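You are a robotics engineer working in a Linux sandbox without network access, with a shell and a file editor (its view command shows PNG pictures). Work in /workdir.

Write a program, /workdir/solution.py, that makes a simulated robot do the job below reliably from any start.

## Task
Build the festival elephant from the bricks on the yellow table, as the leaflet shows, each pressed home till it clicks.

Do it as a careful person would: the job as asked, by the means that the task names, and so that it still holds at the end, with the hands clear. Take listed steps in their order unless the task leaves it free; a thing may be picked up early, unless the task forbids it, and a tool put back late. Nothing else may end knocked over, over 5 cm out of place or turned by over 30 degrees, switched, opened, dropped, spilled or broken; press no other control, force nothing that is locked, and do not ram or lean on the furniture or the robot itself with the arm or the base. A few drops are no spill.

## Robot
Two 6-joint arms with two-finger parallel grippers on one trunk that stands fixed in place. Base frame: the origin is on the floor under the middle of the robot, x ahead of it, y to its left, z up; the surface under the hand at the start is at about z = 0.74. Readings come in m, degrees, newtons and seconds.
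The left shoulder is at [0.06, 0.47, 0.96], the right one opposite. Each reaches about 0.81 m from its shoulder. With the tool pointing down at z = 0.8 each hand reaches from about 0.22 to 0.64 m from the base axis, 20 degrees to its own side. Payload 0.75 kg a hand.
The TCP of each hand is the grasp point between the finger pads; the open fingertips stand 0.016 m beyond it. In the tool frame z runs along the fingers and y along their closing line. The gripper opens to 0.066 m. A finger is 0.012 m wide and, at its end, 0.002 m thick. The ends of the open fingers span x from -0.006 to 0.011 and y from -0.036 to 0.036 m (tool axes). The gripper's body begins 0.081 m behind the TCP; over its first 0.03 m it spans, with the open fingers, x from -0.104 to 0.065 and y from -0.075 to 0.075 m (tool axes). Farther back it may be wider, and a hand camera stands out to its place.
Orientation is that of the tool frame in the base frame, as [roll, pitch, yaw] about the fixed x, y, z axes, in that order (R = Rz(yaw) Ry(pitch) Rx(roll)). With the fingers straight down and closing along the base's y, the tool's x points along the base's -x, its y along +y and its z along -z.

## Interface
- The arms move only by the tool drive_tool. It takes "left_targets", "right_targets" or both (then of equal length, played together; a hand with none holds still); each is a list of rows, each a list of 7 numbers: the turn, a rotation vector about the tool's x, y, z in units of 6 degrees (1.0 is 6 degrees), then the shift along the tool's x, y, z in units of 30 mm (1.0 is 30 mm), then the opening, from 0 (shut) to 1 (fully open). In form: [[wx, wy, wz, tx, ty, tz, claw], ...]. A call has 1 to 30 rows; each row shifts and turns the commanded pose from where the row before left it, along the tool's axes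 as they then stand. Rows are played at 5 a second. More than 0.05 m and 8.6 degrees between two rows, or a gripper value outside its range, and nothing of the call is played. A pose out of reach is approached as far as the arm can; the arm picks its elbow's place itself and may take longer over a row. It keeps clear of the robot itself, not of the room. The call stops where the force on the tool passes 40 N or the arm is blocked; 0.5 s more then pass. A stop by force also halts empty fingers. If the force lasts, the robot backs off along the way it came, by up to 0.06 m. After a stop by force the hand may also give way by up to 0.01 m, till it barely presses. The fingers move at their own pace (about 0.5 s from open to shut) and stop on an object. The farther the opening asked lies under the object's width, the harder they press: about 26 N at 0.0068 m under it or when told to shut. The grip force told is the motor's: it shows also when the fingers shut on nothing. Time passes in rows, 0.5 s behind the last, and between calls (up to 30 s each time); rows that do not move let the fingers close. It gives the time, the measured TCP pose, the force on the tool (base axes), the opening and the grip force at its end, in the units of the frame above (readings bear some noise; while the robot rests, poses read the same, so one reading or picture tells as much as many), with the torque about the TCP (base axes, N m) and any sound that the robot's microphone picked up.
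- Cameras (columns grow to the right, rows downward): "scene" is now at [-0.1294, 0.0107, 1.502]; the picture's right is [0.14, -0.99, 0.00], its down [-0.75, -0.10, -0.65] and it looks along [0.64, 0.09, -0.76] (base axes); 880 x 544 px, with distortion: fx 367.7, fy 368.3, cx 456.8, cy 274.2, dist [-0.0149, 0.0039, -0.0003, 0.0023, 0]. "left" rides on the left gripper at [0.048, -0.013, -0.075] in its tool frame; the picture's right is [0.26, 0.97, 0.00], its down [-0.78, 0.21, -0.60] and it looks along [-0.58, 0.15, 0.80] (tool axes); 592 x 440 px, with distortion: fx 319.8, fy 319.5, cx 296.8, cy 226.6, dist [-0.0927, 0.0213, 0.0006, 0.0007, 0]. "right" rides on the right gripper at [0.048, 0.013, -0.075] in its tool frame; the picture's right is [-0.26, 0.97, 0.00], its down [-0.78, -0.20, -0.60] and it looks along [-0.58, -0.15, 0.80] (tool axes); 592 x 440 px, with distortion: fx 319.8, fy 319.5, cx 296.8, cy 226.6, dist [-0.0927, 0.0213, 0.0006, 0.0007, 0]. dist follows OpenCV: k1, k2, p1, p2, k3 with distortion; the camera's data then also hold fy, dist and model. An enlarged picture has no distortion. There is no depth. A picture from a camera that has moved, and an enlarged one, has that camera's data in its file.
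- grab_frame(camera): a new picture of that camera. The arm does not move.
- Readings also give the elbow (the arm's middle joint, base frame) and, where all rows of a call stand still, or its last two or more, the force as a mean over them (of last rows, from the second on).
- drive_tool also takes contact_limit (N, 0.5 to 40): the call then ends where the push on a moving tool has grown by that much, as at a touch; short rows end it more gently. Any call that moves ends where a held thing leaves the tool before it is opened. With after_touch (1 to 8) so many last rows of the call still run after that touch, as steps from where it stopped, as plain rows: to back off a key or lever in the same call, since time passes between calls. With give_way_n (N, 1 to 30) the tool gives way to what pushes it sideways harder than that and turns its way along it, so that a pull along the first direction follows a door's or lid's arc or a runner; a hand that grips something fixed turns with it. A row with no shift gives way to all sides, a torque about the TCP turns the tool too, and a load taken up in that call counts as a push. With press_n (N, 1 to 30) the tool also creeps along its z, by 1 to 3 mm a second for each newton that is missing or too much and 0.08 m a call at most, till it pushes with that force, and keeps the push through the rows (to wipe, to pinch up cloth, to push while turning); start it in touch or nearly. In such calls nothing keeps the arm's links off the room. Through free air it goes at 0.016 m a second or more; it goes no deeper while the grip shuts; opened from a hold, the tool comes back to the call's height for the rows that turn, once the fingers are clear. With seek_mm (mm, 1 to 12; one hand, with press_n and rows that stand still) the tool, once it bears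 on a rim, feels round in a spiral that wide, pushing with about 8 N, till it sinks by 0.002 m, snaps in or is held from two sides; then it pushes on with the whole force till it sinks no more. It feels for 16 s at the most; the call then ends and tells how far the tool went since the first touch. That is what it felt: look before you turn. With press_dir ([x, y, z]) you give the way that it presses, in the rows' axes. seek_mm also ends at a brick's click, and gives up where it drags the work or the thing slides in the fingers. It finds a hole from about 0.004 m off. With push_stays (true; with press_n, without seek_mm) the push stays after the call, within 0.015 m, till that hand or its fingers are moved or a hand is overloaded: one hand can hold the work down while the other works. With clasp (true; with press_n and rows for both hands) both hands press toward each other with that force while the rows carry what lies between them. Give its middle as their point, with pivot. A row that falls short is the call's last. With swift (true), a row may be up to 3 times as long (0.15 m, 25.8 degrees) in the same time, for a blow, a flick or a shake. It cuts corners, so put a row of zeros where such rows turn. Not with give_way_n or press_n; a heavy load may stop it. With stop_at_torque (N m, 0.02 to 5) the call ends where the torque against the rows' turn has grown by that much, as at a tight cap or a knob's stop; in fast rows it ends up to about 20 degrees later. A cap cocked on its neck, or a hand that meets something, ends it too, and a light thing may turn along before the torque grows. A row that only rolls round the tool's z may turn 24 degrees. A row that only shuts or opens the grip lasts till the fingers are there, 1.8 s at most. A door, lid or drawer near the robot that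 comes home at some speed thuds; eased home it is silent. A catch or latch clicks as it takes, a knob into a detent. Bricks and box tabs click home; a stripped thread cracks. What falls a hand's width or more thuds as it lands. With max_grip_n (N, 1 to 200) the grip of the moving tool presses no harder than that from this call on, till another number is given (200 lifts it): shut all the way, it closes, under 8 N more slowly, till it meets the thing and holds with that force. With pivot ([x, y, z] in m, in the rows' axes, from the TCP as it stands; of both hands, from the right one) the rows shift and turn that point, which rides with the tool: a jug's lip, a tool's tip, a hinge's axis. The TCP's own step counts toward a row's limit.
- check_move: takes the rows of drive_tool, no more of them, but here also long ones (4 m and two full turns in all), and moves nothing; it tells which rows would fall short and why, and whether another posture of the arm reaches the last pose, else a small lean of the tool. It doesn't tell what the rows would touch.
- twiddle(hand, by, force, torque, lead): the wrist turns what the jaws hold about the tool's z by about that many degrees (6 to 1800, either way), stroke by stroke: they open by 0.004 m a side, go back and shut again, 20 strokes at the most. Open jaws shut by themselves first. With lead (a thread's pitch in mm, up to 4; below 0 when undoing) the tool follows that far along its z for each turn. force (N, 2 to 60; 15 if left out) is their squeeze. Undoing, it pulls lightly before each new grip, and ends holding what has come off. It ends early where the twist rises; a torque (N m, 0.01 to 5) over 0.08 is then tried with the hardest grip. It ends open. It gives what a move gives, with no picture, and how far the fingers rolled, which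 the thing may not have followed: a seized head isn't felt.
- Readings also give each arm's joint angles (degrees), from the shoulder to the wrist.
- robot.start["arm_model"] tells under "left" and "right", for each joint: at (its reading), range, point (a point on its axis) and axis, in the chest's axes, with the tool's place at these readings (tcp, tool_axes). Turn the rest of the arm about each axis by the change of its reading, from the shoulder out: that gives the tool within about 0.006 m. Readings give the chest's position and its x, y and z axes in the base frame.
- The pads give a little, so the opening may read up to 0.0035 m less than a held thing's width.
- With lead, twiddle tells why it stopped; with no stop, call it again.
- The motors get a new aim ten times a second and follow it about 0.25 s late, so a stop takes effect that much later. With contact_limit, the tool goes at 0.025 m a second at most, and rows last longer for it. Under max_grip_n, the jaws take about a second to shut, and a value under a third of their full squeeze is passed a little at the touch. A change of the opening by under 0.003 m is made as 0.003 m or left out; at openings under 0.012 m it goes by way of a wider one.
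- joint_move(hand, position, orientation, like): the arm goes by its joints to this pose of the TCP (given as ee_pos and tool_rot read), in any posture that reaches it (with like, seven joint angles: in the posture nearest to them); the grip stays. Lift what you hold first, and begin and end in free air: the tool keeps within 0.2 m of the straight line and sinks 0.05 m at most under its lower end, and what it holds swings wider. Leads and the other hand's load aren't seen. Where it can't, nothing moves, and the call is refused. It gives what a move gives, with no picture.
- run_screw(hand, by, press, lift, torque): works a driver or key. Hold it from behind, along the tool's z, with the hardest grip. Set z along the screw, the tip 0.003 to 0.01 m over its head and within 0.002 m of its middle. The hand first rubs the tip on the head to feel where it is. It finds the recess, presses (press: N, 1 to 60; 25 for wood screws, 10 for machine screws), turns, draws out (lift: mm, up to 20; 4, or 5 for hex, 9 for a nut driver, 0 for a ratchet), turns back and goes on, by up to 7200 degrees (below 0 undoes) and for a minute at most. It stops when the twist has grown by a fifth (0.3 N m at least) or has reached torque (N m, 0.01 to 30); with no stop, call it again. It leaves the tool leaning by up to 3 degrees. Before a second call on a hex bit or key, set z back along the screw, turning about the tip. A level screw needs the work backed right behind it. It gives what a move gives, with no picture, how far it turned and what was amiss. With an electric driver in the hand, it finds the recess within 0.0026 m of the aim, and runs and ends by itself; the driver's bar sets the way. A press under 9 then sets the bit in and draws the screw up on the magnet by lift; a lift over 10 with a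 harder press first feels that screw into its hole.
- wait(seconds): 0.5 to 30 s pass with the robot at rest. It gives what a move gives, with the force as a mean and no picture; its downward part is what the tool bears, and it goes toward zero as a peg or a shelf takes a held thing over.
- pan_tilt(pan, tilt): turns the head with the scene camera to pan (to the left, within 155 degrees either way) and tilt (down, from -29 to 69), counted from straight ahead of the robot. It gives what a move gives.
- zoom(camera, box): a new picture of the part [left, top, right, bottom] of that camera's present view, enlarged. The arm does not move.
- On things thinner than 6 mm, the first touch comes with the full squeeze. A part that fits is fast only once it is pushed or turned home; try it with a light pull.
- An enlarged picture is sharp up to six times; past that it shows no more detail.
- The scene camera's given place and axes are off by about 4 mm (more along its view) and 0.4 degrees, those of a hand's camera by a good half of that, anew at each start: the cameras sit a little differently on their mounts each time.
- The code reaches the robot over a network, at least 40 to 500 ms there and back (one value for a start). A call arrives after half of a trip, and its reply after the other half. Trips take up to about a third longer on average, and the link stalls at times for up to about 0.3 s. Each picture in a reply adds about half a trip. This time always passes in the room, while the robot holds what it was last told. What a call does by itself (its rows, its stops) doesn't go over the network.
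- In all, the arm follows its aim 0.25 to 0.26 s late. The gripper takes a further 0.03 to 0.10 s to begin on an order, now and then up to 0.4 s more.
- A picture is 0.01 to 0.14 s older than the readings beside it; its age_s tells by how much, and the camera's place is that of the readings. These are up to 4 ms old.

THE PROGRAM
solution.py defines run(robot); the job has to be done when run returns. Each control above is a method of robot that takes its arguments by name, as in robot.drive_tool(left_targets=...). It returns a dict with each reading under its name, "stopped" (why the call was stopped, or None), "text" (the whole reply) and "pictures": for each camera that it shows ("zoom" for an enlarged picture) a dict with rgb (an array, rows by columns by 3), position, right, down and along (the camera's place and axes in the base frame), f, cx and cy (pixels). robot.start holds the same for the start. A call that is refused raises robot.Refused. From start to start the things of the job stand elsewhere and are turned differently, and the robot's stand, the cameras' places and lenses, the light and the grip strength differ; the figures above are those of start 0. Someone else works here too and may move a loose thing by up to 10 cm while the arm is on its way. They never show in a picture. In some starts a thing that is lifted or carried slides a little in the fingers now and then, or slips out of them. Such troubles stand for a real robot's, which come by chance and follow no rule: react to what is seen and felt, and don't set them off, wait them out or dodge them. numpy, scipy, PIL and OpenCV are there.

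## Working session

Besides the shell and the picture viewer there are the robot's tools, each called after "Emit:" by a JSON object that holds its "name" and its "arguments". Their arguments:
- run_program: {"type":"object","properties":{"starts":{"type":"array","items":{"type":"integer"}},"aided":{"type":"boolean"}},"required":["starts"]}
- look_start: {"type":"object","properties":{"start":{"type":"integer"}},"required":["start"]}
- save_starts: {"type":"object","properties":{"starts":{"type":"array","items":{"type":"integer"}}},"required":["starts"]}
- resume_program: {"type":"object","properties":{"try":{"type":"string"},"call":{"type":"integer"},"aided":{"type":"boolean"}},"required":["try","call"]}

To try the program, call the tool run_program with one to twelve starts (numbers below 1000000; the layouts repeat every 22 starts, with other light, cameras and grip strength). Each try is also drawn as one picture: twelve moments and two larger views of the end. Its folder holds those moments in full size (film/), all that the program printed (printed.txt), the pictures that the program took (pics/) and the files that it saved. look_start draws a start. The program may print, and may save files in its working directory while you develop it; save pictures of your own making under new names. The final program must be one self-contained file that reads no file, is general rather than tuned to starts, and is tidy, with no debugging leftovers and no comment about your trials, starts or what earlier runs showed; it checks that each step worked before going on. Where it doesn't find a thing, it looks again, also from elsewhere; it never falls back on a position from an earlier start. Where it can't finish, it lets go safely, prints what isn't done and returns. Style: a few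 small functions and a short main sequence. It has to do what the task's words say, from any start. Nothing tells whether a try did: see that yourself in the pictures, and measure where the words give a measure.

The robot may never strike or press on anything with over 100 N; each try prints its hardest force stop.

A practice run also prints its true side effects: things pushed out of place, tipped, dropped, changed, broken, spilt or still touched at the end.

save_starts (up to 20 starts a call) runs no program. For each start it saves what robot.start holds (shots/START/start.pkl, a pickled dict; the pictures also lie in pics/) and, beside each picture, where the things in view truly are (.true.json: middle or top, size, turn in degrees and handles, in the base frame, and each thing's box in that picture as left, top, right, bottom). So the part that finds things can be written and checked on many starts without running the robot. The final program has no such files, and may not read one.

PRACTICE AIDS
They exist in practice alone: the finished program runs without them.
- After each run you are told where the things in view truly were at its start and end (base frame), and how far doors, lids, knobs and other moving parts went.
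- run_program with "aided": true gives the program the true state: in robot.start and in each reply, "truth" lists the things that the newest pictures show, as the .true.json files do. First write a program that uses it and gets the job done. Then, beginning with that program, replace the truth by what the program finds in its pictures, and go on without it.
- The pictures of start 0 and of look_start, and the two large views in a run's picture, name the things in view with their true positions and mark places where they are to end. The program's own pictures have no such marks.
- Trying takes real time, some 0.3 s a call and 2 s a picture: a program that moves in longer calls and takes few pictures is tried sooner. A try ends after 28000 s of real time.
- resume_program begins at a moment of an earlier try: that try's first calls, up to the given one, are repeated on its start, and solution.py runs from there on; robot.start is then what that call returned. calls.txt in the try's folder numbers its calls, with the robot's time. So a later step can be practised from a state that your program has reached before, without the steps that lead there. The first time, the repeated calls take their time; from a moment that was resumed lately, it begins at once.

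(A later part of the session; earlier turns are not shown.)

Emit:
{"name": "run_program", "arguments": {"starts": [6600,6601,6602,6603,6604,6605,6606,6607,6608,6609,6610]}}

```text
start 6600: the program ran to its end; ended at 845 s after 805 calls; force stops 0; side effects: none; picture: runs/101_start6600/film.png
truly, at the start (base frame, m): green base plate middle [0.514, 0.044, 0.745], turned -89.0 degrees; grey two-by-two brick middle [0.623, 0.08, 0.752], turned -113.0 degrees; grey two-by-two brick middle [0.586, -0.113, 0.752], turned -100.0 degrees; grey two-by-six brick middle [0.628, 0.362, 0.752], turned 173.0 degrees; grey two-by-two sloped brick middle [0.605, 0.148, 0.752], turned -82.0 degrees; grey one-by-two brick middle [0.292, 0.201, 0.752], turned 121.0 degrees; red two-by-four brick middle [0.478, -0.149, 0.752], turned 122.0 degrees; grey two-by-four brick middle [0.468, -0.078, 0.752], turned -179.0 degrees; pink two-by-four brick middle [0.371, -0.058, 0.752], turned 122.0 degrees; grey two-by-two sloped brick middle [0.424, 0.414, 0.752], turned -21.0 degrees; blue two-by-two brick middle [0.394, 0.14, 0.752], turned 96.0 degrees; orange round brick middle [0.534, 0.21, 0.752], turned -37.0 degrees
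truly, at the end (base frame, m): green base plate middle [0.411, 0.193, 0.745], turned -88.0 degrees; grey two-by-two brick middle [0.412, 0.145, 0.758], turned -178.0 degrees; grey two-by-two brick middle [0.41, 0.209, 0.758], turned -88.0 degrees; grey two-by-six brick middle [0.411, 0.177, 0.777], turned 92.0 degrees; grey two-by-two sloped brick middle [0.409, 0.241, 0.816], turned 92.0 degrees; grey one-by-two brick middle [0.409, 0.249, 0.777], turned 2.0 degrees; red two-by-four brick middle [0.411, 0.161, 0.796], turned -88.0 degrees; grey two-by-four brick middle [0.41, 0.225, 0.796], turned -88.0 degrees; pink two-by-four brick middle [0.41, 0.209, 0.816], turned -178.0 degrees; grey two-by-two sloped brick middle [0.409, 0.257, 0.758], turned 92.0 degrees; blue two-by-two brick middle [0.411, 0.161, 0.816], turned 92.0 degrees; orange round brick middle [0.411, 0.161, 0.835], turned -88.0 degrees
The elephant is built.

start 6601: the program ran to its end; ended at 777 s after 636 calls; force stops 0; side effects: none; picture: runs/101_start6601/film.png
truly, at the start (base frame, m): green base plate middle [0.501, -0.264, 0.745], turned -92.0 degrees; grey two-by-two brick middle [0.385, -0.093, 0.752], turned -126.0 degrees; grey two-by-two brick middle [0.394, -0.175, 0.752], turned -75.0 degrees; grey two-by-six brick middle [0.406, 0.195, 0.752], turned -104.0 degrees; grey two-by-two sloped brick middle [0.553, -0.109, 0.752], turned -134.0 degrees; grey one-by-two brick middle [0.475, -0.098, 0.752], turned -79.0 degrees; red two-by-four brick middle [0.638, -0.218, 0.752], turned -23.0 degrees; grey two-by-four brick middle [0.329, -0.171, 0.752], turned 98.0 degrees; pink two-by-four brick middle [0.627, -0.545, 0.752], turned -51.0 degrees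; grey two-by-two sloped brick middle [0.419, 0.009, 0.752], turned -98.0 degrees; blue two-by-two brick middle [0.476, 0.056, 0.752], turned 91.0 degrees; orange round brick middle [0.563, -0.408, 0.752], turned 70.0 degrees
truly, at the end (base frame, m): green base plate middle [0.498, -0.265, 0.745], turned -93.0 degrees; grey two-by-two brick middle [0.496, -0.313, 0.758], turned -93.0 degrees; grey two-by-two brick middle [0.499, -0.249, 0.758], turned -3.0 degrees; grey two-by-six brick middle [0.497, -0.281, 0.777], turned -93.0 degrees; grey two-by-two sloped brick middle [0.5, -0.217, 0.816], turned 87.0 degrees; grey one-by-two brick middle [0.501, -0.209, 0.777], turned -3.0 degrees; red two-by-four brick middle [0.496, -0.297, 0.796], turned 87.0 degrees; grey two-by-four brick middle [0.5, -0.233, 0.797], turned 87.0 degrees; pink two-by-four brick middle [0.499, -0.249, 0.816], turned -3.0 degrees; grey two-by-two sloped brick middle [0.501, -0.201, 0.758], turned 87.0 degrees; blue two-by-two brick middle [0.496, -0.297, 0.816], turned 177.0 degrees; orange round brick middle [0.496, -0.297, 0.835], turned 177.0 degrees
The elephant is built.

start 6602: the program ran to its end; ended at 811 s after 829 calls; force stops 0; side effects: none; picture: runs/101_start6602/film.png
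truly, at the start (base frame, m): green base plate middle [0.439, -0.247, 0.745], turned -105.0 degrees; grey two-by-two brick middle [0.599, 0.141, 0.752], turned 63.0 degrees; grey two-by-two brick middle [0.577, -0.164, 0.752], turned -54.0 degrees; grey two-by-six brick middle [0.474, 0.311, 0.752], turned 111.0 degrees; grey two-by-two sloped brick middle [0.569, 0.246, 0.752], turned -70.0 degrees; grey one-by-two brick middle [0.359, 0.421, 0.752], turned -140.0 degrees; red two-by-four brick middle [0.497, -0.056, 0.752], turned -106.0 degrees; grey two-by-four brick middle [0.474, 0.073, 0.752], turned -173.0 degrees; pink two-by-four brick middle [0.347, 0.184, 0.752], turned -22.0 degrees; grey two-by-two sloped brick middle [0.389, 0.022, 0.752], turned -11.0 degrees; blue two-by-two brick middle [0.624, 0.255, 0.752], turned 79.0 degrees; orange round brick middle [0.548, 0.055, 0.752], turned -28.0 degrees
truly, at the end (base frame, m): green base plate middle [0.439, -0.246, 0.745], turned -104.0 degrees; grey two-by-two brick middle [0.443, -0.23, 0.758], turned 76.0 degrees; grey two-by-two brick middle [0.427, -0.292, 0.758], turned -14.0 degrees; grey two-by-six brick middle [0.435, -0.262, 0.777], turned -104.0 degrees; grey two-by-two sloped brick middle [0.45, -0.2, 0.816], turned 76.0 degrees; grey one-by-two brick middle [0.453, -0.192, 0.777], turned 166.0 degrees; red two-by-four brick middle [0.431, -0.277, 0.797], turned -104.0 degrees; grey two-by-four brick middle [0.447, -0.215, 0.797], turned 76.0 degrees; pink two-by-four brick middle [0.443, -0.23, 0.816], turned 166.0 degrees; grey two-by-two sloped brick middle [0.455, -0.184, 0.758], turned 76.0 degrees; blue two-by-two brick middle [0.431, -0.277, 0.816], turned 76.0 degrees;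 orange round brick middle [0.43, -0.277, 0.835], turned -14.0 degrees
The elephant is built.

start 6603: the program ran to its end; ended at 866 s after 977 calls; force stops 0; side effects: none; picture: runs/101_start6603/film.png
truly, at the start (base frame, m): green base plate middle [0.302, 0.004, 0.745], turned -70.0 degrees; grey two-by-two brick middle [0.426, -0.138, 0.752], turned 115.0 degrees; grey two-by-two brick middle [0.564, -0.106, 0.752], turned 23.0 degrees; grey two-by-six brick middle [0.582, 0.099, 0.752], turned 60.0 degrees; grey two-by-two sloped brick middle [0.66, 0.1, 0.752], turned -162.0 degrees; grey one-by-two brick middle [0.396, 0.183, 0.752], turned 121.0 degrees; red two-by-four brick middle [0.469, -0.289, 0.752], turned 91.0 degrees; grey two-by-four brick middle [0.482, -0.132, 0.752], turned 82.0 degrees; pink two-by-four brick middle [0.287, -0.3, 0.752], turned -23.0 degrees; grey two-by-two sloped brick middle [0.485, 0.195, 0.752], turned 53.0 degrees; blue two-by-two brick middle [0.59, 0.306, 0.752], turned 21.0 degrees; orange round brick middle [0.547, 0.004, 0.752], turned 77.0 degrees
truly, at the end (base frame, m): green base plate middle [0.388, 0.189, 0.745], turned -69.0 degrees; grey two-by-two brick middle [0.405, 0.145, 0.758], turned 111.0 degrees; grey two-by-two brick middle [0.382, 0.204, 0.758], turned 21.0 degrees; grey two-by-six brick middle [0.394, 0.174, 0.777], turned 111.0 degrees; grey two-by-two sloped brick middle [0.37, 0.234, 0.816], turned 111.0 degrees; grey one-by-two brick middle [0.367, 0.241, 0.777], turned 21.0 degrees; red two-by-four brick middle [0.4, 0.159, 0.797], turned 111.0 degrees; grey two-by-four brick middle [0.376, 0.219, 0.797], turned 111.0 degrees; pink two-by-four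 brick middle [0.382, 0.204, 0.816], turned -159.0 degrees; grey two-by-two sloped brick middle [0.364, 0.249, 0.758], turned 112.0 degrees; blue two-by-two brick middle [0.399, 0.159, 0.816], turned -68.0 degrees; orange round brick middle [0.399, 0.16, 0.835], turned 22.0 degrees
Looking again: the grey 2x2 is not where it was seen
The elephant is built.

start 6604: the program ran to its end; ended at 934 s after 804 calls; force stops 0; side effects: none; picture: runs/101_start6604/film.png
truly, at the start (base frame, m): green base plate middle [0.39, 0.274, 0.745], turned -79.0 degrees; grey two-by-two brick middle [0.592, 0.406, 0.752], turned -24.0 degrees; grey two-by-two brick middle [0.643, -0.058, 0.752], turned -68.0 degrees; grey two-by-six brick middle [0.609, 0.106, 0.752], turned 8.0 degrees; grey two-by-two sloped brick middle [0.513, 0.185, 0.752], turned 12.0 degrees; grey one-by-two brick middle [0.319, 0.417, 0.752], turned 169.0 degrees; red two-by-four brick middle [0.513, -0.08, 0.752], turned -154.0 degrees; grey two-by-four brick middle [0.427, 0.012, 0.752], turned -82.0 degrees; pink two-by-four brick middle [0.487, 0.125, 0.752], turned 9.0 degrees; grey two-by-two sloped brick middle [0.553, 0.326, 0.752], turned 110.0 degrees; blue two-by-two brick middle [0.542, 0.254, 0.752], turned -47.0 degrees; orange round brick middle [0.212, -0.001, 0.752], turned -170.0 degrees
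truly, at the end (base frame, m): green base plate middle [0.396, 0.268, 0.745], turned -81.0 degrees; grey two-by-two brick middle [0.403, 0.221, 0.758], turned -81.0 degrees; grey two-by-two brick middle [0.393, 0.284, 0.758], turned -81.0 degrees; grey two-by-six brick middle [0.398, 0.253, 0.777], turned -81.0 degrees; grey two-by-two sloped brick middle [0.388, 0.316, 0.816], turned 99.0 degrees; grey one-by-two brick middle [0.387, 0.324, 0.777], turned -171.0 degrees; red two-by-four brick middle [0.401, 0.237, 0.797], turned -81.0 degrees; grey two-by-four brick middle [0.391, 0.3, 0.797], turned -81.0 degrees; pink two-by-four brick middle [0.393, 0.284, 0.816], turned 9.0 degrees; grey two-by-two sloped brick middle [0.386, 0.332, 0.758], turned 99.0 degrees; blue two-by-two brick middle [0.401, 0.237, 0.816], turned -81.0 degrees; orange round brick middle [0.401, 0.237, 0.835], turned -171.0 degrees
Looking again: the grey 2x4 has slid too far in the fingers
Looking again: the orange round is not to be seen
The elephant is built.

start 6605: the program ran to its end; ended at 817 s after 869 calls; force stops 0; side effects: none; picture: runs/101_start6605/film.png
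truly, at the start (base frame, m): green base plate middle [0.357, 0.001, 0.745], turned -152.0 degrees; grey two-by-two brick middle [0.631, 0.225, 0.752], turned -145.0 degrees; grey two-by-two brick middle [0.493, -0.287, 0.752], turned 146.0 degrees; grey two-by-six brick middle [0.534, -0.077, 0.752], turned -100.0 degrees; grey two-by-two sloped brick middle [0.323, 0.247, 0.752], turned 49.0 degrees; grey one-by-two brick middle [0.514, 0.239, 0.752], turned 69.0 degrees; red two-by-four brick middle [0.438, -0.212, 0.752], turned 92.0 degrees; grey two-by-four brick middle [0.299, -0.183, 0.752], turned 170.0 degrees; pink two-by-four brick middle [0.64, -0.109, 0.752], turned -117.0 degrees; grey two-by-two sloped brick middle [0.563, 0.22, 0.752], turned -108.0 degrees; blue two-by-two brick middle [0.501, 0.084, 0.752], turned -22.0 degrees; orange round brick middle [0.555, -0.242, 0.752], turned -139.0 degrees
truly, at the end (base frame, m): green base plate middle [0.345, 0.213, 0.745], turned -125.0 degrees; grey two-by-two brick middle [0.318, 0.174, 0.758], turned 145.0 degrees; grey two-by-two brick middle [0.354, 0.226, 0.758], turned 55.0 degrees; grey two-by-six brick middle [0.336, 0.2, 0.777], turned -125.0 degrees; grey two-by-two sloped brick middle [0.382, 0.266, 0.758], turned 55.0 degrees; red two-by-four brick middle [0.327, 0.187, 0.797], turned 55.0 degrees; grey two-by-four brick middle [0.364, 0.239, 0.797], turned -125.0 degrees; pink two-by-four brick middle [0.355, 0.226, 0.816], turned -35.0 degrees; grey two-by-two sloped brick middle [0.373, 0.253, 0.816], turned 55.0 degrees; blue two-by-two brick middle [0.327, 0.187, 0.816], turned -125.0 degrees; orange round brick middle [0.327, 0.187, 0.835], turned 145.0 degrees
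Looking again: the left hand was stopped: stopped in row 15 (left hand): the held thing left the tool; the commanded pose is now the measured one
The elephant is built.

start 6606: the program ran to its end; ended at 761 s after 808 calls; force stops 0; side effects: none; picture: runs/101_start6606/film.png
truly, at the start (base frame, m): green base plate middle [0.492, 0.069, 0.745], turned -167.0 degrees; grey two-by-two brick middle [0.487, 0.215, 0.752], turned -91.0 degrees; grey two-by-two brick middle [0.502, -0.122, 0.752], turned -159.0 degrees; grey two-by-six brick middle [0.633, 0.286, 0.752], turned -130.0 degrees; grey two-by-two sloped brick middle [0.675, 0.141, 0.752], turned -74.0 degrees; grey one-by-two brick middle [0.256, 0.178, 0.752], turned 8.0 degrees; red two-by-four brick middle [0.51, -0.218, 0.752], turned -109.0 degrees; grey two-by-four brick middle [0.668, -0.242, 0.752], turned 59.0 degrees; pink two-by-four brick middle [0.408, -0.255, 0.752], turned -104.0 degrees; grey two-by-two sloped brick middle [0.511, -0.046, 0.752], turned 163.0 degrees; blue two-by-two brick middle [0.315, -0.007, 0.752], turned 85.0 degrees; orange round brick middle [0.423, -0.118, 0.752], turned -173.0 degrees
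truly, at the end (base frame, m): green base plate middle [0.409, 0.19, 0.745], turned -165.0 degrees; grey two-by-two brick middle [0.363, 0.178, 0.758], turned -75.0 degrees; grey two-by-six brick middle [0.394, 0.186, 0.777], turned -165.0 degrees; grey two-by-two sloped brick middle [0.455, 0.202, 0.816], turned 15.0 degrees; red two-by-four brick middle [0.378, 0.182, 0.796], turned -165.0 degrees; pink two-by-four brick middle [0.424, 0.194, 0.816], turned 105.0 degrees; blue two-by-two brick middle [0.378, 0.182, 0.816], turned -165.0 degrees; orange round brick middle [0.378, 0.182, 0.835], turned -75.0 degrees
Looking again: a thing seems to have moved
The elephant is built.

start 6607: the program ran to its end; ended at 1011 s after 792 calls; force stops 0; side effects: none; picture: runs/101_start6607/film.png
truly, at the start (base frame, m): green base plate middle [0.485, -0.016, 0.745], turned -67.0 degrees; grey two-by-two brick middle [0.485, 0.11, 0.752], turned 175.0 degrees; grey two-by-two brick middle [0.41, -0.226, 0.752], turned -42.0 degrees; grey two-by-six brick middle [0.619, 0.281, 0.752], turned 151.0 degrees; grey two-by-two sloped brick middle [0.462, 0.428, 0.752], turned -180.0 degrees; grey one-by-two brick middle [0.465, 0.324, 0.752], turned -174.0 degrees; red two-by-four brick middle [0.338, 0.034, 0.752], turned -158.0 degrees; grey two-by-four brick middle [0.659, -0.088, 0.752], turned 174.0 degrees; pink two-by-four brick middle [0.353, 0.142, 0.752], turned 70.0 degrees; grey two-by-two sloped brick middle [0.643, 0.126, 0.752], turned 71.0 degrees; blue two-by-two brick middle [0.323, 0.29, 0.752], turned 6.0 degrees; orange round brick middle [0.543, -0.2, 0.752], turned 171.0 degrees
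truly, at the end (base frame, m): green base plate middle [0.397, 0.2, 0.745], turned -65.0 degrees; grey two-by-two brick middle [0.417, 0.156, 0.758], turned -155.0 degrees; grey two-by-two brick middle [0.39, 0.214, 0.758], turned -155.0 degrees; grey two-by-six brick middle [0.404, 0.185, 0.777], turned 115.0 degrees; grey two-by-two sloped brick middle [0.37, 0.258, 0.758], turned 115.0 degrees; grey one-by-two brick middle [0.373, 0.25, 0.777], turned -155.0 degrees; red two-by-four brick middle [0.41, 0.171, 0.797], turned 115.0 degrees; grey two-by-four brick middle [0.384, 0.229, 0.797], turned -65.0 degrees; pink two-by-four brick middle [0.39, 0.214, 0.816], turned -155.0 degrees; grey two-by-two sloped brick middle [0.377, 0.243, 0.816], turned 115.0 degrees; blue two-by-two brick middle [0.41, 0.171, 0.816], turned -65.0 degrees; orange round brick middle [0.41, 0.171, 0.835], turned -155.0 degrees
Looking again: a thing seems to have moved
Looking again: a thing seems to have moved
The elephant is built.

start 6608: the program ran to its end; ended at 928 s after 937 calls; force stops 0; side effects: none; picture: runs/101_start6608/film.png
truly, at the start (base frame, m): green base plate middle [0.481, 0.042, 0.745], turned 0.0 degrees; grey two-by-two brick middle [0.542, 0.472, 0.752], turned -136.0 degrees; grey two-by-two brick middle [0.563, -0.171, 0.752], turned 72.0 degrees; grey two-by-six brick middle [0.415, 0.319, 0.752], turned -123.0 degrees; grey two-by-two sloped brick middle [0.467, 0.172, 0.752], turned 115.0 degrees; grey one-by-two brick middle [0.558, 0.241, 0.752], turned -103.0 degrees; red two-by-four brick middle [0.389, -0.313, 0.752], turned -56.0 degrees; grey two-by-four brick middle [0.321, -0.152, 0.752], turned -19.0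 degrees; pink two-by-four brick middle [0.448, -0.149, 0.752], turned -164.0 degrees; grey two-by-two sloped brick middle [0.535, 0.15, 0.752], turned 148.0 degrees; blue two-by-two brick middle [0.288, 0.24, 0.752], turned -34.0 degrees; orange round brick middle [0.622, -0.067, 0.752], turned -10.0 degrees
truly, at the end (base frame, m): green base plate middle [0.397, 0.183, 0.745], turned 2.0 degrees; grey two-by-two brick middle [0.381, 0.182, 0.758], turned -178.0 degrees; grey two-by-six brick middle [0.413, 0.184, 0.777], turned -178.0 degrees; grey two-by-two sloped brick middle [0.349, 0.181, 0.816], turned -178.0 degrees; grey one-by-two brick middle [0.341, 0.181, 0.777], turned -88.0 degrees; red two-by-four brick middle [0.429, 0.184, 0.797], turned -178.0 degrees; grey two-by-four brick middle [0.365, 0.182, 0.797], turned -178.0 degrees; pink two-by-four brick middle [0.381, 0.183, 0.816], turned -88.0 degrees; grey two-by-two sloped brick middle [0.333, 0.181, 0.758], turned -178.0 degrees; blue two-by-two brick middle [0.429, 0.185, 0.816], turned 92.0 degrees; orange round brick middle [0.429, 0.185, 0.835], turned 2.0 degrees
Looking again: the blue 2x2 is not where it was seen
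Looking again: a thing seems to have moved
The elephant is built.

start 6609: the program ran to its end; ended at 740 s after 697 calls; force stops 0; side effects: none; picture: runs/101_start6609/film.png
truly, at the start (base frame, m): green base plate middle [0.647, 0.199, 0.745], turned 84.0 degrees; grey two-by-two brick middle [0.521, 0.191, 0.752], turned 70.0 degrees; grey two-by-two brick middle [0.569, -0.226, 0.752], turned 156.0 degrees; grey two-by-six brick middle [0.305, 0.273, 0.752], turned 20.0 degrees; grey two-by-two sloped brick middle [0.414, 0.318, 0.752], turned 172.0 degrees; grey one-by-two brick middle [0.398, 0.266, 0.752], turned 85.0 degrees; red two-by-four brick middle [0.495, -0.218, 0.752], turned 10.0 degrees; grey two-by-four brick middle [0.426, 0.063, 0.752], turned 65.0 degrees; pink two-by-four brick middle [0.451, 0.189, 0.752], turned -71.0 degrees; grey two-by-two sloped brick middle [0.582, -0.03, 0.752], turned -159.0 degrees; blue two-by-two brick middle [0.688, 0.44, 0.752], turned -162.0 degrees; orange round brick middle [0.415, -0.054, 0.752], turned -133.0 degrees
truly, at the end (base frame, m): green base plate middle [0.491, 0.372, 0.745], turned 84.0 degrees; grey two-by-two brick middle [0.486, 0.324, 0.758], turned -6.0 degrees; grey two-by-two brick middle [0.492, 0.388, 0.758], turned 174.0 degrees; grey two-by-six brick middle [0.489, 0.356, 0.777], turned -96.0 degrees; grey two-by-two sloped brick middle [0.497, 0.436, 0.758], turned 84.0 degrees; grey one-by-two brick middle [0.496, 0.428, 0.777], turned 175.0 degrees; red two-by-four brick middle [0.487, 0.34, 0.797], turned 84.0 degrees; grey two-by-four brick middle [0.494, 0.404, 0.796], turned 84.0 degrees; pink two-by-four brick middle [0.492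, 0.388, 0.816], turned -6.0 degrees; grey two-by-two sloped brick middle [0.495, 0.42, 0.816], turned 84.0 degrees; blue two-by-two brick middle [0.487, 0.34, 0.816], turned 84.0 degrees; orange round brick middle [0.487, 0.34, 0.835], turned 174.0 degrees
The elephant is built.

start 6610: the program ran to its end; ended at 1021 s after 842 calls; force stops 0; side effects: none; picture: runs/101_start6610/film.png
truly, at the start (base frame, m): green base plate middle [0.524, -0.123, 0.745], turned 98.0 degrees; grey two-by-two brick middle [0.633, -0.072, 0.752], turned -4.0 degrees; grey two-by-two brick middle [0.451, -0.341, 0.752], turned -136.0 degrees; grey two-by-six brick middle [0.46, 0.223, 0.752], turned 35.0 degrees; grey two-by-two sloped brick middle [0.522, 0.122, 0.752], turned 116.0 degrees; grey one-by-two brick middle [0.586, 0.321, 0.752], turned -99.0 degrees; red two-by-four brick middle [0.611, -0.288, 0.752], turned 3.0 degrees; grey two-by-four brick middle [0.388, -0.113, 0.752], turned 88.0 degrees; pink two-by-four brick middle [0.341, -0.216, 0.752], turned -28.0 degrees; grey two-by-two sloped brick middle [0.494, 0.301, 0.752], turned 69.0 degrees; blue two-by-two brick middle [0.663, 0.093, 0.752], turned 116.0 degrees; orange round brick middle [0.718, -0.201, 0.752], turned -88.0 degrees
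truly, at the end (base frame, m): green base plate middle [0.469, -0.294, 0.745], turned 97.0 degrees; grey two-by-two brick middle [0.467, -0.278, 0.758], turned 97.0 degrees; grey two-by-two brick middle [0.475, -0.341, 0.758], turned -83.0 degrees; grey two-by-six brick middle [0.471, -0.31, 0.777], turned -83.0 degrees; grey two-by-two sloped brick middle [0.461, -0.23, 0.758], turned 97.0 degrees; grey one-by-two brick middle [0.462, -0.238, 0.777], turned -173.0 degrees; red two-by-four brick middle [0.473, -0.326, 0.797], turned 97.0 degrees; grey two-by-four brick middle [0.465, -0.262, 0.797], turned 97.0 degrees; pink two-by-four brick middle [0.467, -0.278, 0.816], turned 7.0 degrees; grey two-by-two sloped brick middle [0.463, -0.246, 0.816], turned 97.0 degrees; blue two-by-two brick middle [0.473, -0.326, 0.816], turned -173.0 degrees; orange round brick middle [0.473, -0.326, 0.835], turned -83.0 degrees
The elephant is built.
```

Emit:
{"name": "run_program", "arguments": {"starts": [6611,6612,6613,6614,6615,6616,6617,6618,6619,6620,6621]}}

```text
start 6611: the program ran to its end; ended at 879 s after 824 calls; force stops 0; side effects: none; picture: runs/102_start6611/film.png
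truly, at the start (base frame, m): green base plate middle [0.354, 0.065, 0.745], turned -67.0 degrees; grey two-by-two brick middle [0.637, 0.125, 0.752], turned -129.0 degrees; grey two-by-two brick middle [0.568, -0.18, 0.752], turned 100.0 degrees; grey two-by-six brick middle [0.39, 0.431, 0.752], turned -27.0 degrees; grey two-by-two sloped brick middle [0.486, 0.056, 0.752], turned 98.0 degrees; grey one-by-two brick middle [0.5, 0.222, 0.752], turned -15.0 degrees; red two-by-four brick middle [0.492, -0.091, 0.752], turned 143.0 degrees; grey two-by-four brick middle [0.573, 0.009, 0.752], turned 38.0 degrees; pink two-by-four brick middle [0.219, -0.08, 0.752], turned 94.0 degrees; grey two-by-two sloped brick middle [0.419, 0.198, 0.752], turned -27.0 degrees; blue two-by-two brick middle [0.438, 0.272, 0.752], turned -1.0 degrees; orange round brick middle [0.519, 0.128, 0.752], turned 68.0 degrees
truly, at the end (base frame, m): green base plate middle [0.35, 0.203, 0.745], turned -64.0 degrees; grey two-by-two brick middle [0.371, 0.16, 0.758], turned -154.0 degrees; grey two-by-two brick middle [0.342, 0.217, 0.758], turned 116.0 degrees; grey two-by-six brick middle [0.357, 0.189, 0.777], turned -64.0 degrees; grey two-by-two sloped brick middle [0.328, 0.246, 0.816], turned 116.0 degrees; grey one-by-two brick middle [0.325, 0.253, 0.777], turned 26.0 degrees; red two-by-four brick middle [0.364, 0.174, 0.797], turned -64.0 degrees; grey two-by-four brick middle [0.335, 0.232, 0.797], turned 116.0 degrees; pink two-by-four brick middle [0.342, 0.217, 0.816], turned -154.0 degrees; grey two-by-two sloped brick middle [0.321, 0.26, 0.758], turned 116.0 degrees; blue two-by-two brick middle [0.364, 0.174, 0.816], turned -64.0 degrees; orange round brick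 middle [0.364, 0.175, 0.835], turned 26.0 degrees
Looking again: a thing seems to have moved
The elephant is built.

start 6612: the program ran to its end; ended at 598 s after 659 calls; force stops 0; side effects: none; picture: runs/102_start6612/film.png
truly, at the start (base frame, m): green base plate middle [0.519, 0.189, 0.745], turned -92.0 degrees; grey two-by-two brick middle [0.306, 0.589, 0.752], turned 126.0 degrees; grey two-by-two brick middle [0.417, 0.009, 0.752], turned -124.0 degrees; grey two-by-six brick middle [0.628, 0.211, 0.752], turned -114.0 degrees; grey two-by-two sloped brick middle [0.58, 0.409, 0.752], turned 10.0 degrees; grey one-by-two brick middle [0.413, 0.597, 0.752], turned 22.0 degrees; red two-by-four brick middle [0.451, -0.065, 0.752], turned -19.0 degrees; grey two-by-four brick middle [0.596, -0.175, 0.752], turned 138.0 degrees; pink two-by-four brick middle [0.315, 0.296, 0.752], turned 137.0 degrees; grey two-by-two sloped brick middle [0.353, 0.202, 0.752], turned 61.0 degrees; blue two-by-two brick middle [0.31, 0.386, 0.752], turned 110.0 degrees; orange round brick middle [0.391, 0.126, 0.752], turned -51.0 degrees
truly, at the end (base frame, m): green base plate middle [0.461, 0.253, 0.745], turned -93.0 degrees; grey two-by-two brick middle [0.459, 0.205, 0.758], turned -3.0 degrees; grey two-by-two brick middle [0.462, 0.269, 0.758], turned 177.0 degrees; grey two-by-six brick middle [0.46, 0.237, 0.777], turned 87.0 degrees; grey two-by-two sloped brick middle [0.463, 0.301, 0.816], turned 87.0 degrees; grey one-by-two brick middle [0.463, 0.309, 0.777], turned -3.0 degrees; red two-by-four brick middle [0.459, 0.221, 0.796], turned 87.0 degrees; grey two-by-four brick middle [0.462, 0.285, 0.797], turned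 -93.0 degrees; pink two-by-four brick middle [0.461, 0.269, 0.816], turned 177.0 degrees; grey two-by-two sloped brick middle [0.464, 0.317, 0.758], turned 87.0 degrees; blue two-by-two brick middle [0.459, 0.221, 0.816], turned -3.0 degrees; orange round brick middle [0.459, 0.221, 0.835], turned -93.0 degrees
The elephant is built.

start 6613: the program ran to its end; ended at 1011 s after 741 calls; force stops 0; side effects: none; picture: runs/102_start6613/film.png
truly, at the start (base frame, m): green base plate middle [0.389, -0.071, 0.745], turned 7.0 degrees; grey two-by-two brick middle [0.593, 0.003, 0.752], turned -140.0 degrees; grey two-by-two brick middle [0.7, -0.23, 0.752], turned -175.0 degrees; grey two-by-six brick middle [0.52, 0.019, 0.752], turned -107.0 degrees; grey two-by-two sloped brick middle [0.605, 0.223, 0.752], turned -141.0 degrees; grey one-by-two brick middle [0.468, 0.401, 0.752], turned -98.0 degrees; red two-by-four brick middle [0.523, -0.169, 0.752], turned -94.0 degrees; grey two-by-four brick middle [0.497, -0.317, 0.752], turned -158.0 degrees; pink two-by-four brick middle [0.357, -0.203, 0.752], turned 92.0 degrees; grey two-by-two sloped brick middle [0.539, 0.392, 0.752], turned 46.0 degrees; blue two-by-two brick middle [0.41, 0.18, 0.752], turned 2.0 degrees; orange round brick middle [0.598, -0.19, 0.752], turned 167.0 degrees
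truly, at the end (base frame, m): green base plate middle [0.623, -0.33, 0.755], turned 41.0 degrees; grey two-by-two brick middle [0.593, 0.003, 0.752], turned -140.0 degrees; grey two-by-two brick middle [0.586, -0.36, 0.77], turned -139.0 degrees; grey two-by-six brick middle [0.52, 0.019, 0.752], turned -107.0 degrees; grey two-by-two sloped brick middle [0.605, 0.223, 0.752], turned -141.0 degrees; grey one-by-two brick middle [0.468, 0.401, 0.752], turned -98.0 degrees; red two-by-four brick middle [0.608, -0.154, 0.752], turned -53.0 degrees; grey two-by-four brick middle [0.591, -0.43, 0.752], turned 173.0 degrees; pink two-by-four brick middle [0.356, -0.367, 0.752], turned 21.0 degrees; grey two-by-two sloped brick middle [0.539, 0.392, 0.752], turned 46.0 degrees; blue two-by-two brick middle [0.41, 0.18, 0.752], turned 2.0 degrees; orange round brick middle [0.637, -0.193, 0.752], turned 143.0 degrees
Looking again: the grey 2x2 slipped out
Looking again: the plate is not to be seen
Looking again: the plate cannot be brought within reach
Looking again: the plate cannot be brought within reach
Looking again: the plate is not to be seen
Looking again: the plate cannot be brought within reach
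Looking again: the plate is not to be seen
Looking again: the plate is not to be seen
Looking again: the plate is not to be seen
Looking again: the plate is not to be seen
Looking again: the plate is not to be seen
Looking again: the plate cannot be brought within reach
Looking again: the plate cannot be brought within reach
Looking again: the plate cannot be brought within reach
Not done: the grey 2x2 is not on; the grey 2x2 is not on; the grey 2x6 is not on; the grey slope is not on; the grey 1x2 is not on; the red 2x4 is not on; the grey 2x4 is not on; the pink 2x4 is not on; the grey slope is not on; the blue 2x2 is not on; the orange round is not on; the last check, as the plate is not to be seen

start 6614: the program ran to its end; ended at 873 s after 728 calls; force stops 0; side effects: none; picture: runs/102_start6614/film.png
truly, at the start (base frame, m): green base plate middle [0.509, -0.184, 0.745], turned 89.0 degrees; grey two-by-two brick middle [0.58, -0.037, 0.752], turned -20.0 degrees; grey two-by-two brick middle [0.395, -0.417, 0.752], turned -77.0 degrees; grey two-by-six brick middle [0.343, -0.107, 0.752], turned 61.0 degrees; grey two-by-two sloped brick middle [0.637, -0.113, 0.752], turned 133.0 degrees; grey one-by-two brick middle [0.537, 0.03, 0.752], turned 159.0 degrees; red two-by-four brick middle [0.641, -0.245, 0.752], turned -45.0 degrees; grey two-by-four brick middle [0.523, -0.33, 0.752], turned -100.0 degrees; pink two-by-four brick middle [0.571, -0.435, 0.752], turned 6.0 degrees; grey two-by-two sloped brick middle [0.352, 0.074, 0.752], turned -118.0 degrees; blue two-by-two brick middle [0.523, 0.267, 0.752], turned -142.0 degrees; orange round brick middle [0.394, -0.229, 0.752], turned 13.0 degrees
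truly, at the end (base frame, m): green base plate middle [0.434, -0.239, 0.745], turned 88.0 degrees; grey two-by-two brick middle [0.434, -0.223, 0.758], turned -2.0 degrees; grey two-by-two brick middle [0.432, -0.287, 0.758], turned -2.0 degrees; grey two-by-six brick middle [0.433, -0.255, 0.777], turned 88.0 degrees; grey two-by-two sloped brick middle [0.435, -0.191, 0.816], turned 88.0 degrees; grey one-by-two brick middle [0.435, -0.183, 0.777], turned 178.0 degrees; red two-by-four brick middle [0.432, -0.271, 0.797], turned 88.0 degrees; grey two-by-four brick middle [0.435, -0.207, 0.797], turned -92.0 degrees; pink two-by-four brick middle [0.434, -0.223, 0.816], turned -2.0 degrees; grey two-by-two sloped brick middle [0.436, -0.175, 0.758], turned 88.0 degrees; blue two-by-two brick middle [0.432, -0.271, 0.816], turned -92.0 degrees; orange round brick middle [0.432, -0.271, 0.835], turned 88.0 degrees
The elephant is built.

start 6615: the program ran to its end; ended at 821 s after 815 calls; force stops 0; side effects: none; picture: runs/102_start6615/film.png
truly, at the start (base frame, m): green base plate middle [0.412, -0.101, 0.745], turned -94.0 degrees; grey two-by-two brick middle [0.374, 0.277, 0.752], turned -85.0 degrees; grey two-by-two brick middle [0.255, -0.357, 0.752], turned -2.0 degrees; grey two-by-six brick middle [0.604, 0.167, 0.752], turned -5.0 degrees; grey two-by-two sloped brick middle [0.641, 0.062, 0.752], turned 87.0 degrees; grey one-by-two brick middle [0.313, -0.041, 0.752], turned -157.0 degrees; red two-by-four brick middle [0.472, -0.337, 0.752], turned -116.0 degrees; grey two-by-four brick middle [0.231, -0.189, 0.752], turned -38.0 degrees; pink two-by-four brick middle [0.522, -0.157, 0.752], turned -135.0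 degrees; grey two-by-two sloped brick middle [0.475, 0.053, 0.752], turned -9.0 degrees; blue two-by-two brick middle [0.455, 0.229, 0.752], turned 154.0 degrees; orange round brick middle [0.675, -0.239, 0.752], turned 25.0 degrees
truly, at the end (base frame, m): green base plate middle [0.407, -0.209, 0.745], turned -94.0 degrees; grey two-by-two brick middle [0.408, -0.193, 0.758], turned -94.0 degrees; grey two-by-two brick middle [0.403, -0.257, 0.758], turned -94.0 degrees; grey two-by-six brick middle [0.406, -0.225, 0.777], turned -94.0 degrees; grey two-by-two sloped brick middle [0.411, -0.161, 0.816], turned 85.0 degrees; grey one-by-two brick middle [0.411, -0.153, 0.777], turned 175.0 degrees; red two-by-four brick middle [0.404, -0.241, 0.797], turned -94.0 degrees; grey two-by-four brick middle [0.409, -0.177, 0.797], turned -95.0 degrees; pink two-by-four brick middle [0.408, -0.193, 0.816], turned 175.0 degrees; grey two-by-two sloped brick middle [0.412, -0.145, 0.758], turned 86.0 degrees; blue two-by-two brick middle [0.404, -0.241, 0.816], turned 176.0 degrees; orange round brick middle [0.405, -0.241, 0.835], turned 86.0 degrees
Looking again: a thing seems to have moved
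The elephant is built.

start 6616: the program ran to its end; ended at 800 s after 863 calls; force stops 0; side effects: none; picture: runs/102_start6616/film.png
truly, at the start (base frame, m): green base plate middle [0.307, -0.08, 0.745], turned -82.0 degrees; grey two-by-two brick middle [0.545, 0.442, 0.752], turned 137.0 degrees; grey two-by-two brick middle [0.301, 0.236, 0.752], turned 114.0 degrees; grey two-by-six brick middle [0.453, 0.18, 0.752], turned -63.0 degrees; grey two-by-two sloped brick middle [0.348, 0.451, 0.752], turned -5.0 degrees; grey one-by-two brick middle [0.498, 0.561, 0.752], turned 22.0 degrees; red two-by-four brick middle [0.683, 0.178, 0.752], turned -55.0 degrees; grey two-by-four brick middle [0.467, 0.286, 0.752], turned -31.0 degrees; pink two-by-four brick middle [0.542, -0.077, 0.752], turned -49.0 degrees; grey two-by-two sloped brick middle [0.671, 0.315, 0.752], turned 154.0 degrees; blue two-by-two brick middle [0.602, 0.291, 0.752], turned -96.0 degrees; orange round brick middle [0.527, 0.134, 0.752], turned -15.0 degrees
truly, at the end (base frame, m): green base plate middle [0.349, -0.215, 0.745], turned -82.0 degrees; grey two-by-two brick middle [0.347, -0.199, 0.758], turned -172.0 degrees; grey two-by-two brick middle [0.356, -0.262, 0.758], turned -171.0 degrees; grey two-by-six brick middle [0.352, -0.231, 0.777], turned -82.0 degrees; grey two-by-two sloped brick middle [0.34, -0.152, 0.758], turned 98.0 degrees; grey one-by-two brick middle [0.341, -0.16, 0.777], turned 8.0 degrees; red two-by-four brick middle [0.354, -0.247, 0.797], turned 98.0 degrees; grey two-by-four brick middle [0.345, -0.183, 0.797], turned -82.0 degrees; pink two-by-four brick middle [0.347, -0.199, 0.816], turned 8.0 degrees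; grey two-by-two sloped brick middle [0.342, -0.168, 0.816], turned 98.0 degrees; blue two-by-two brick middle [0.354, -0.247, 0.816], turned -82.0 degrees; orange round brick middle [0.354, -0.247, 0.835], turned 8.0 degrees
Looking again: the left hand was stopped: stopped in row 5 (left hand): the held thing left the tool; the commanded pose is now the measured one
The elephant is built.

start 6617: the program ran to its end; ended at 887 s after 729 calls; force stops 0; side effects: none; picture: runs/102_start6617/film.png
truly, at the start (base frame, m): green base plate middle [0.329, 0.199, 0.745], turned 11.0 degrees; grey two-by-two brick middle [0.442, -0.008, 0.752], turned 77.0 degrees; grey two-by-two brick middle [0.392, -0.18, 0.752], turned -5.0 degrees; grey two-by-six brick middle [0.519, 0.066, 0.752], turned 4.0 degrees; grey two-by-two sloped brick middle [0.47, 0.338, 0.752], turned 12.0 degrees; grey one-by-two brick middle [0.45, 0.122, 0.752], turned 162.0 degrees; red two-by-four brick middle [0.592, -0.318, 0.752], turned 70.0 degrees; grey two-by-four brick middle [0.561, -0.17, 0.752], turned -34.0 degrees; pink two-by-four brick middle [0.345, -0.064, 0.752], turned 158.0 degrees; grey two-by-two sloped brick middle [0.387, 0.414, 0.752], turned -135.0 degrees; blue two-by-two brick middle [0.565, 0.266, 0.752], turned 97.0 degrees; orange round brick middle [0.539, 0.001, 0.752], turned -154.0 degrees
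truly, at the end (base frame, m): green base plate middle [0.322, 0.2, 0.745], turned 11.0 degrees; grey two-by-two brick middle [0.275, 0.19, 0.758], turned 101.0 degrees; grey two-by-six brick middle [0.307, 0.196, 0.777], turned 11.0 degrees; red two-by-four brick middle [0.291, 0.193, 0.797], turned -169.0 degrees; pink two-by-four brick middle [0.338, 0.203, 0.816], turned -79.0 degrees; grey two-by-two sloped brick middle [0.369, 0.209, 0.816], turned 11.0 degrees; blue two-by-two brick middle [0.291, 0.193, 0.816], turned 101.0 degrees; orange round brick middle [0.291, 0.193, 0.835], turned -79.0 degrees
Looking again: the grey slope has slid too far in the fingers
The elephant is built.

start 6618: the program ran to its end; ended at 723 s after 809 calls; force stops 0; side effects: none; picture: runs/102_start6618/film.png
truly, at the start (base frame, m): green base plate middle [0.484, 0.053, 0.745], turned -90.0 degrees; grey two-by-two brick middle [0.607, 0.091, 0.752], turned -155.0 degrees; grey two-by-two brick middle [0.612, 0.004, 0.752], turned 6.0 degrees; grey two-by-six brick middle [0.461, 0.192, 0.752], turned -40.0 degrees; grey two-by-two sloped brick middle [0.745, 0.349, 0.752], turned -5.0 degrees; grey one-by-two brick middle [0.482, 0.276, 0.752], turned 84.0 degrees; red two-by-four brick middle [0.486, -0.265, 0.752], turned -138.0 degrees; grey two-by-four brick middle [0.461, -0.145, 0.752], turned 92.0 degrees; pink two-by-four brick middle [0.691, -0.132, 0.752], turned 14.0 degrees; grey two-by-two sloped brick middle [0.381, 0.015, 0.752], turned 110.0 degrees; blue two-by-two brick middle [0.31, 0.194, 0.752], turned -82.0 degrees; orange round brick middle [0.3, 0.052, 0.752], turned 134.0 degrees
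truly, at the end (base frame, m): green base plate middle [0.416, 0.158, 0.745], turned -89.0 degrees; grey two-by-two brick middle [0.417, 0.11, 0.758], turned -179.0 degrees; grey two-by-two brick middle [0.416, 0.174, 0.758], turned -89.0 degrees; grey two-by-six brick middle [0.416, 0.142, 0.777], turned -89.0 degrees; grey two-by-two sloped brick middle [0.415, 0.206, 0.816], turned 91.0 degrees; grey one-by-two brick middle [0.415, 0.214, 0.777], turned 1.0 degrees; red two-by-four brick middle [0.416, 0.126, 0.797], turned -89.0 degrees; grey two-by-four brick middle [0.415, 0.19, 0.797], turned 91.0 degrees; pink two-by-four brick middle [0.415, 0.174, 0.816], turned -179.0 degrees; grey two-by-two sloped brick middle [0.415, 0.222, 0.758], turned 91.0 degrees; blue two-by-two brick middle [0.416, 0.126, 0.816], turned -179.0 degrees; orange round brick middle [0.416, 0.126, 0.835], turned 91.0 degrees
The elephant is built.

start 6619: the program ran to its end; ended at 804 s after 833 calls; force stops 0; side effects: none; picture: runs/102_start6619/film.png
truly, at the start (base frame, m): green base plate middle [0.537, -0.039, 0.745], turned -72.0 degrees; grey two-by-two brick middle [0.418, 0.111, 0.752], turned -148.0 degrees; grey two-by-two brick middle [0.445, -0.221, 0.752], turned -2.0 degrees; grey two-by-six brick middle [0.595, 0.241, 0.752], turned 7.0 degrees; grey two-by-two sloped brick middle [0.323, 0.251, 0.752], turned 164.0 degrees; grey one-by-two brick middle [0.364, 0.107, 0.752], turned -105.0 degrees; red two-by-four brick middle [0.588, -0.325, 0.752], turned 176.0 degrees; grey two-by-four brick middle [0.411, -0.067, 0.752], turned -22.0 degrees; pink two-by-four brick middle [0.594, -0.247, 0.752], turned 113.0 degrees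; grey two-by-two sloped brick middle [0.604, 0.15, 0.752], turned -172.0 degrees; blue two-by-two brick middle [0.516, 0.308, 0.752], turned 169.0 degrees; orange round brick middle [0.664, -0.101, 0.752], turned -94.0 degrees
truly, at the end (base frame, m): green base plate middle [0.414, -0.199, 0.745], turned -77.0 degrees; grey two-by-two brick middle [0.41, -0.183, 0.758], turned -77.0 degrees; grey two-by-two brick middle [0.424, -0.245, 0.758], turned 103.0 degrees; grey two-by-six brick middle [0.417, -0.214, 0.777], turned -77.0 degrees; grey two-by-two sloped brick middle [0.4, -0.136, 0.758], turned 102.0 degrees; grey one-by-two brick middle [0.402, -0.144, 0.777], turned -168.0 degrees; red two-by-four brick middle [0.421, -0.23, 0.796], turned -77.0 degrees; grey two-by-four brick middle [0.407, -0.167, 0.797], turned 103.0 degrees; pink two-by-four brick middle [0.41, -0.183, 0.816], turned -167.0 degrees; grey two-by-two sloped brick middle [0.403, -0.152, 0.816], turned 103.0 degrees; blue two-by-two brick middle [0.42, -0.23, 0.816], turned -167.0 degrees; orange round brick middle [0.42, -0.23, 0.835], turned 13.0 degrees
The elephant is built.

start 6620: the program ran to its end; ended at 834 s after 839 calls; force stops 0; side effects: none; picture: runs/102_start6620/film.png
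truly, at the start (base frame, m): green base plate middle [0.473, 0.049, 0.745], turned -176.0 degrees; grey two-by-two brick middle [0.541, 0.295, 0.752], turned 50.0 degrees; grey two-by-two brick middle [0.467, -0.061, 0.752], turned 8.0 degrees; grey two-by-six brick middle [0.606, -0.092, 0.752], turned -160.0 degrees; grey two-by-two sloped brick middle [0.242, 0.166, 0.752], turned 18.0 degrees; grey one-by-two brick middle [0.62, 0.034, 0.752], turned -110.0 degrees; red two-by-four brick middle [0.587, -0.242, 0.752], turned -46.0 degrees; grey two-by-four brick middle [0.451, -0.372, 0.752], turned -104.0 degrees; pink two-by-four brick middle [0.342, -0.004, 0.752], turned 92.0 degrees; grey two-by-two sloped brick middle [0.508, 0.191, 0.752], turned -45.0 degrees; blue two-by-two brick middle [0.439, 0.273, 0.752], turned -158.0 degrees; orange round brick middle [0.268, -0.092, 0.752], turned 52.0 degrees
truly, at the end (base frame, m): green base plate middle [0.399, 0.185, 0.745], turned -176.0 degrees; grey two-by-two brick middle [0.351, 0.182, 0.758], turned -176.0 degrees; grey two-by-two brick middle [0.415, 0.186, 0.758], turned -86.0 degrees; grey two-by-six brick middle [0.383, 0.184, 0.777], turned 4.0 degrees; grey two-by-two sloped brick middle [0.447, 0.189, 0.816], turned 4.0 degrees; red two-by-four brick middle [0.367, 0.183, 0.797], turned -176.0 degrees; pink two-by-four brick middle [0.415, 0.187, 0.816], turned 94.0 degrees; blue two-by-two brick middle [0.367, 0.183, 0.816], turned -176.0 degrees; orange round brick middle [0.367, 0.183, 0.835], turned 4.0 degrees
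Looking again: a thing seems to have moved
Looking again: the blue 2x2 is not where it was seen
Looking again: a thing seems to have moved
Looking again: a thing seems to have moved
The elephant is built.

start 6621: the program ran to its end; ended at 965 s after 854 calls; force stops 0; side effects: none; picture: runs/102_start6621/film.png
truly, at the start (base frame, m): green base plate middle [0.568, -0.207, 0.745], turned -17.0 degrees; grey two-by-two brick middle [0.649, 0.199, 0.752], turned -30.0 degrees; grey two-by-two brick middle [0.537, -0.329, 0.752], turned 25.0 degrees; grey two-by-six brick middle [0.567, 0.246, 0.752], turned -72.0 degrees; grey two-by-two sloped brick middle [0.632, 0.122, 0.752], turned -37.0 degrees; grey one-by-two brick middle [0.492, 0.243, 0.752], turned -61.0 degrees; red two-by-four brick middle [0.505, 0.049, 0.752], turned 149.0 degrees; grey two-by-four brick middle [0.34, -0.196, 0.752], turned -71.0 degrees; pink two-by-four brick middle [0.352, -0.075, 0.752], turned -94.0 degrees; grey two-by-two sloped brick middle [0.444, -0.037, 0.752], turned 112.0 degrees; blue two-by-two brick middle [0.501, 0.376, 0.752], turned -104.0 degrees; orange round brick middle [0.376, 0.035, 0.752], turned 82.0 degrees
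truly, at the end (base frame, m): green base plate middle [0.422, -0.203, 0.745], turned -17.0 degrees; grey two-by-two brick middle [0.406, -0.198, 0.758], turned -107.0 degrees; grey two-by-two brick middle [0.467, -0.217, 0.758], turned -17.0 degrees; grey two-by-six brick middle [0.437, -0.208, 0.777], turned 163.0 degrees; grey two-by-two sloped brick middle [0.376, -0.189, 0.816], turned 163.0 degrees; grey one-by-two brick middle [0.368, -0.187, 0.777], turned 73.0 degrees; red two-by-four brick middle [0.452, -0.212, 0.797], turned -17.0 degrees; grey two-by-four brick middle [0.391, -0.194, 0.797], turned 163.0 degrees; pink two-by-four brick middle [0.406, -0.198, 0.816], turned -107.0 degrees; grey two-by-two sloped brick middle [0.36, -0.184, 0.758], turned 163.0 degrees; blue two-by-two brick middle [0.452, -0.212, 0.816], turned 163.0 degrees; orange round brick middle [0.452, -0.212, 0.835], turned -17.0 degrees
The elephant is built.
```

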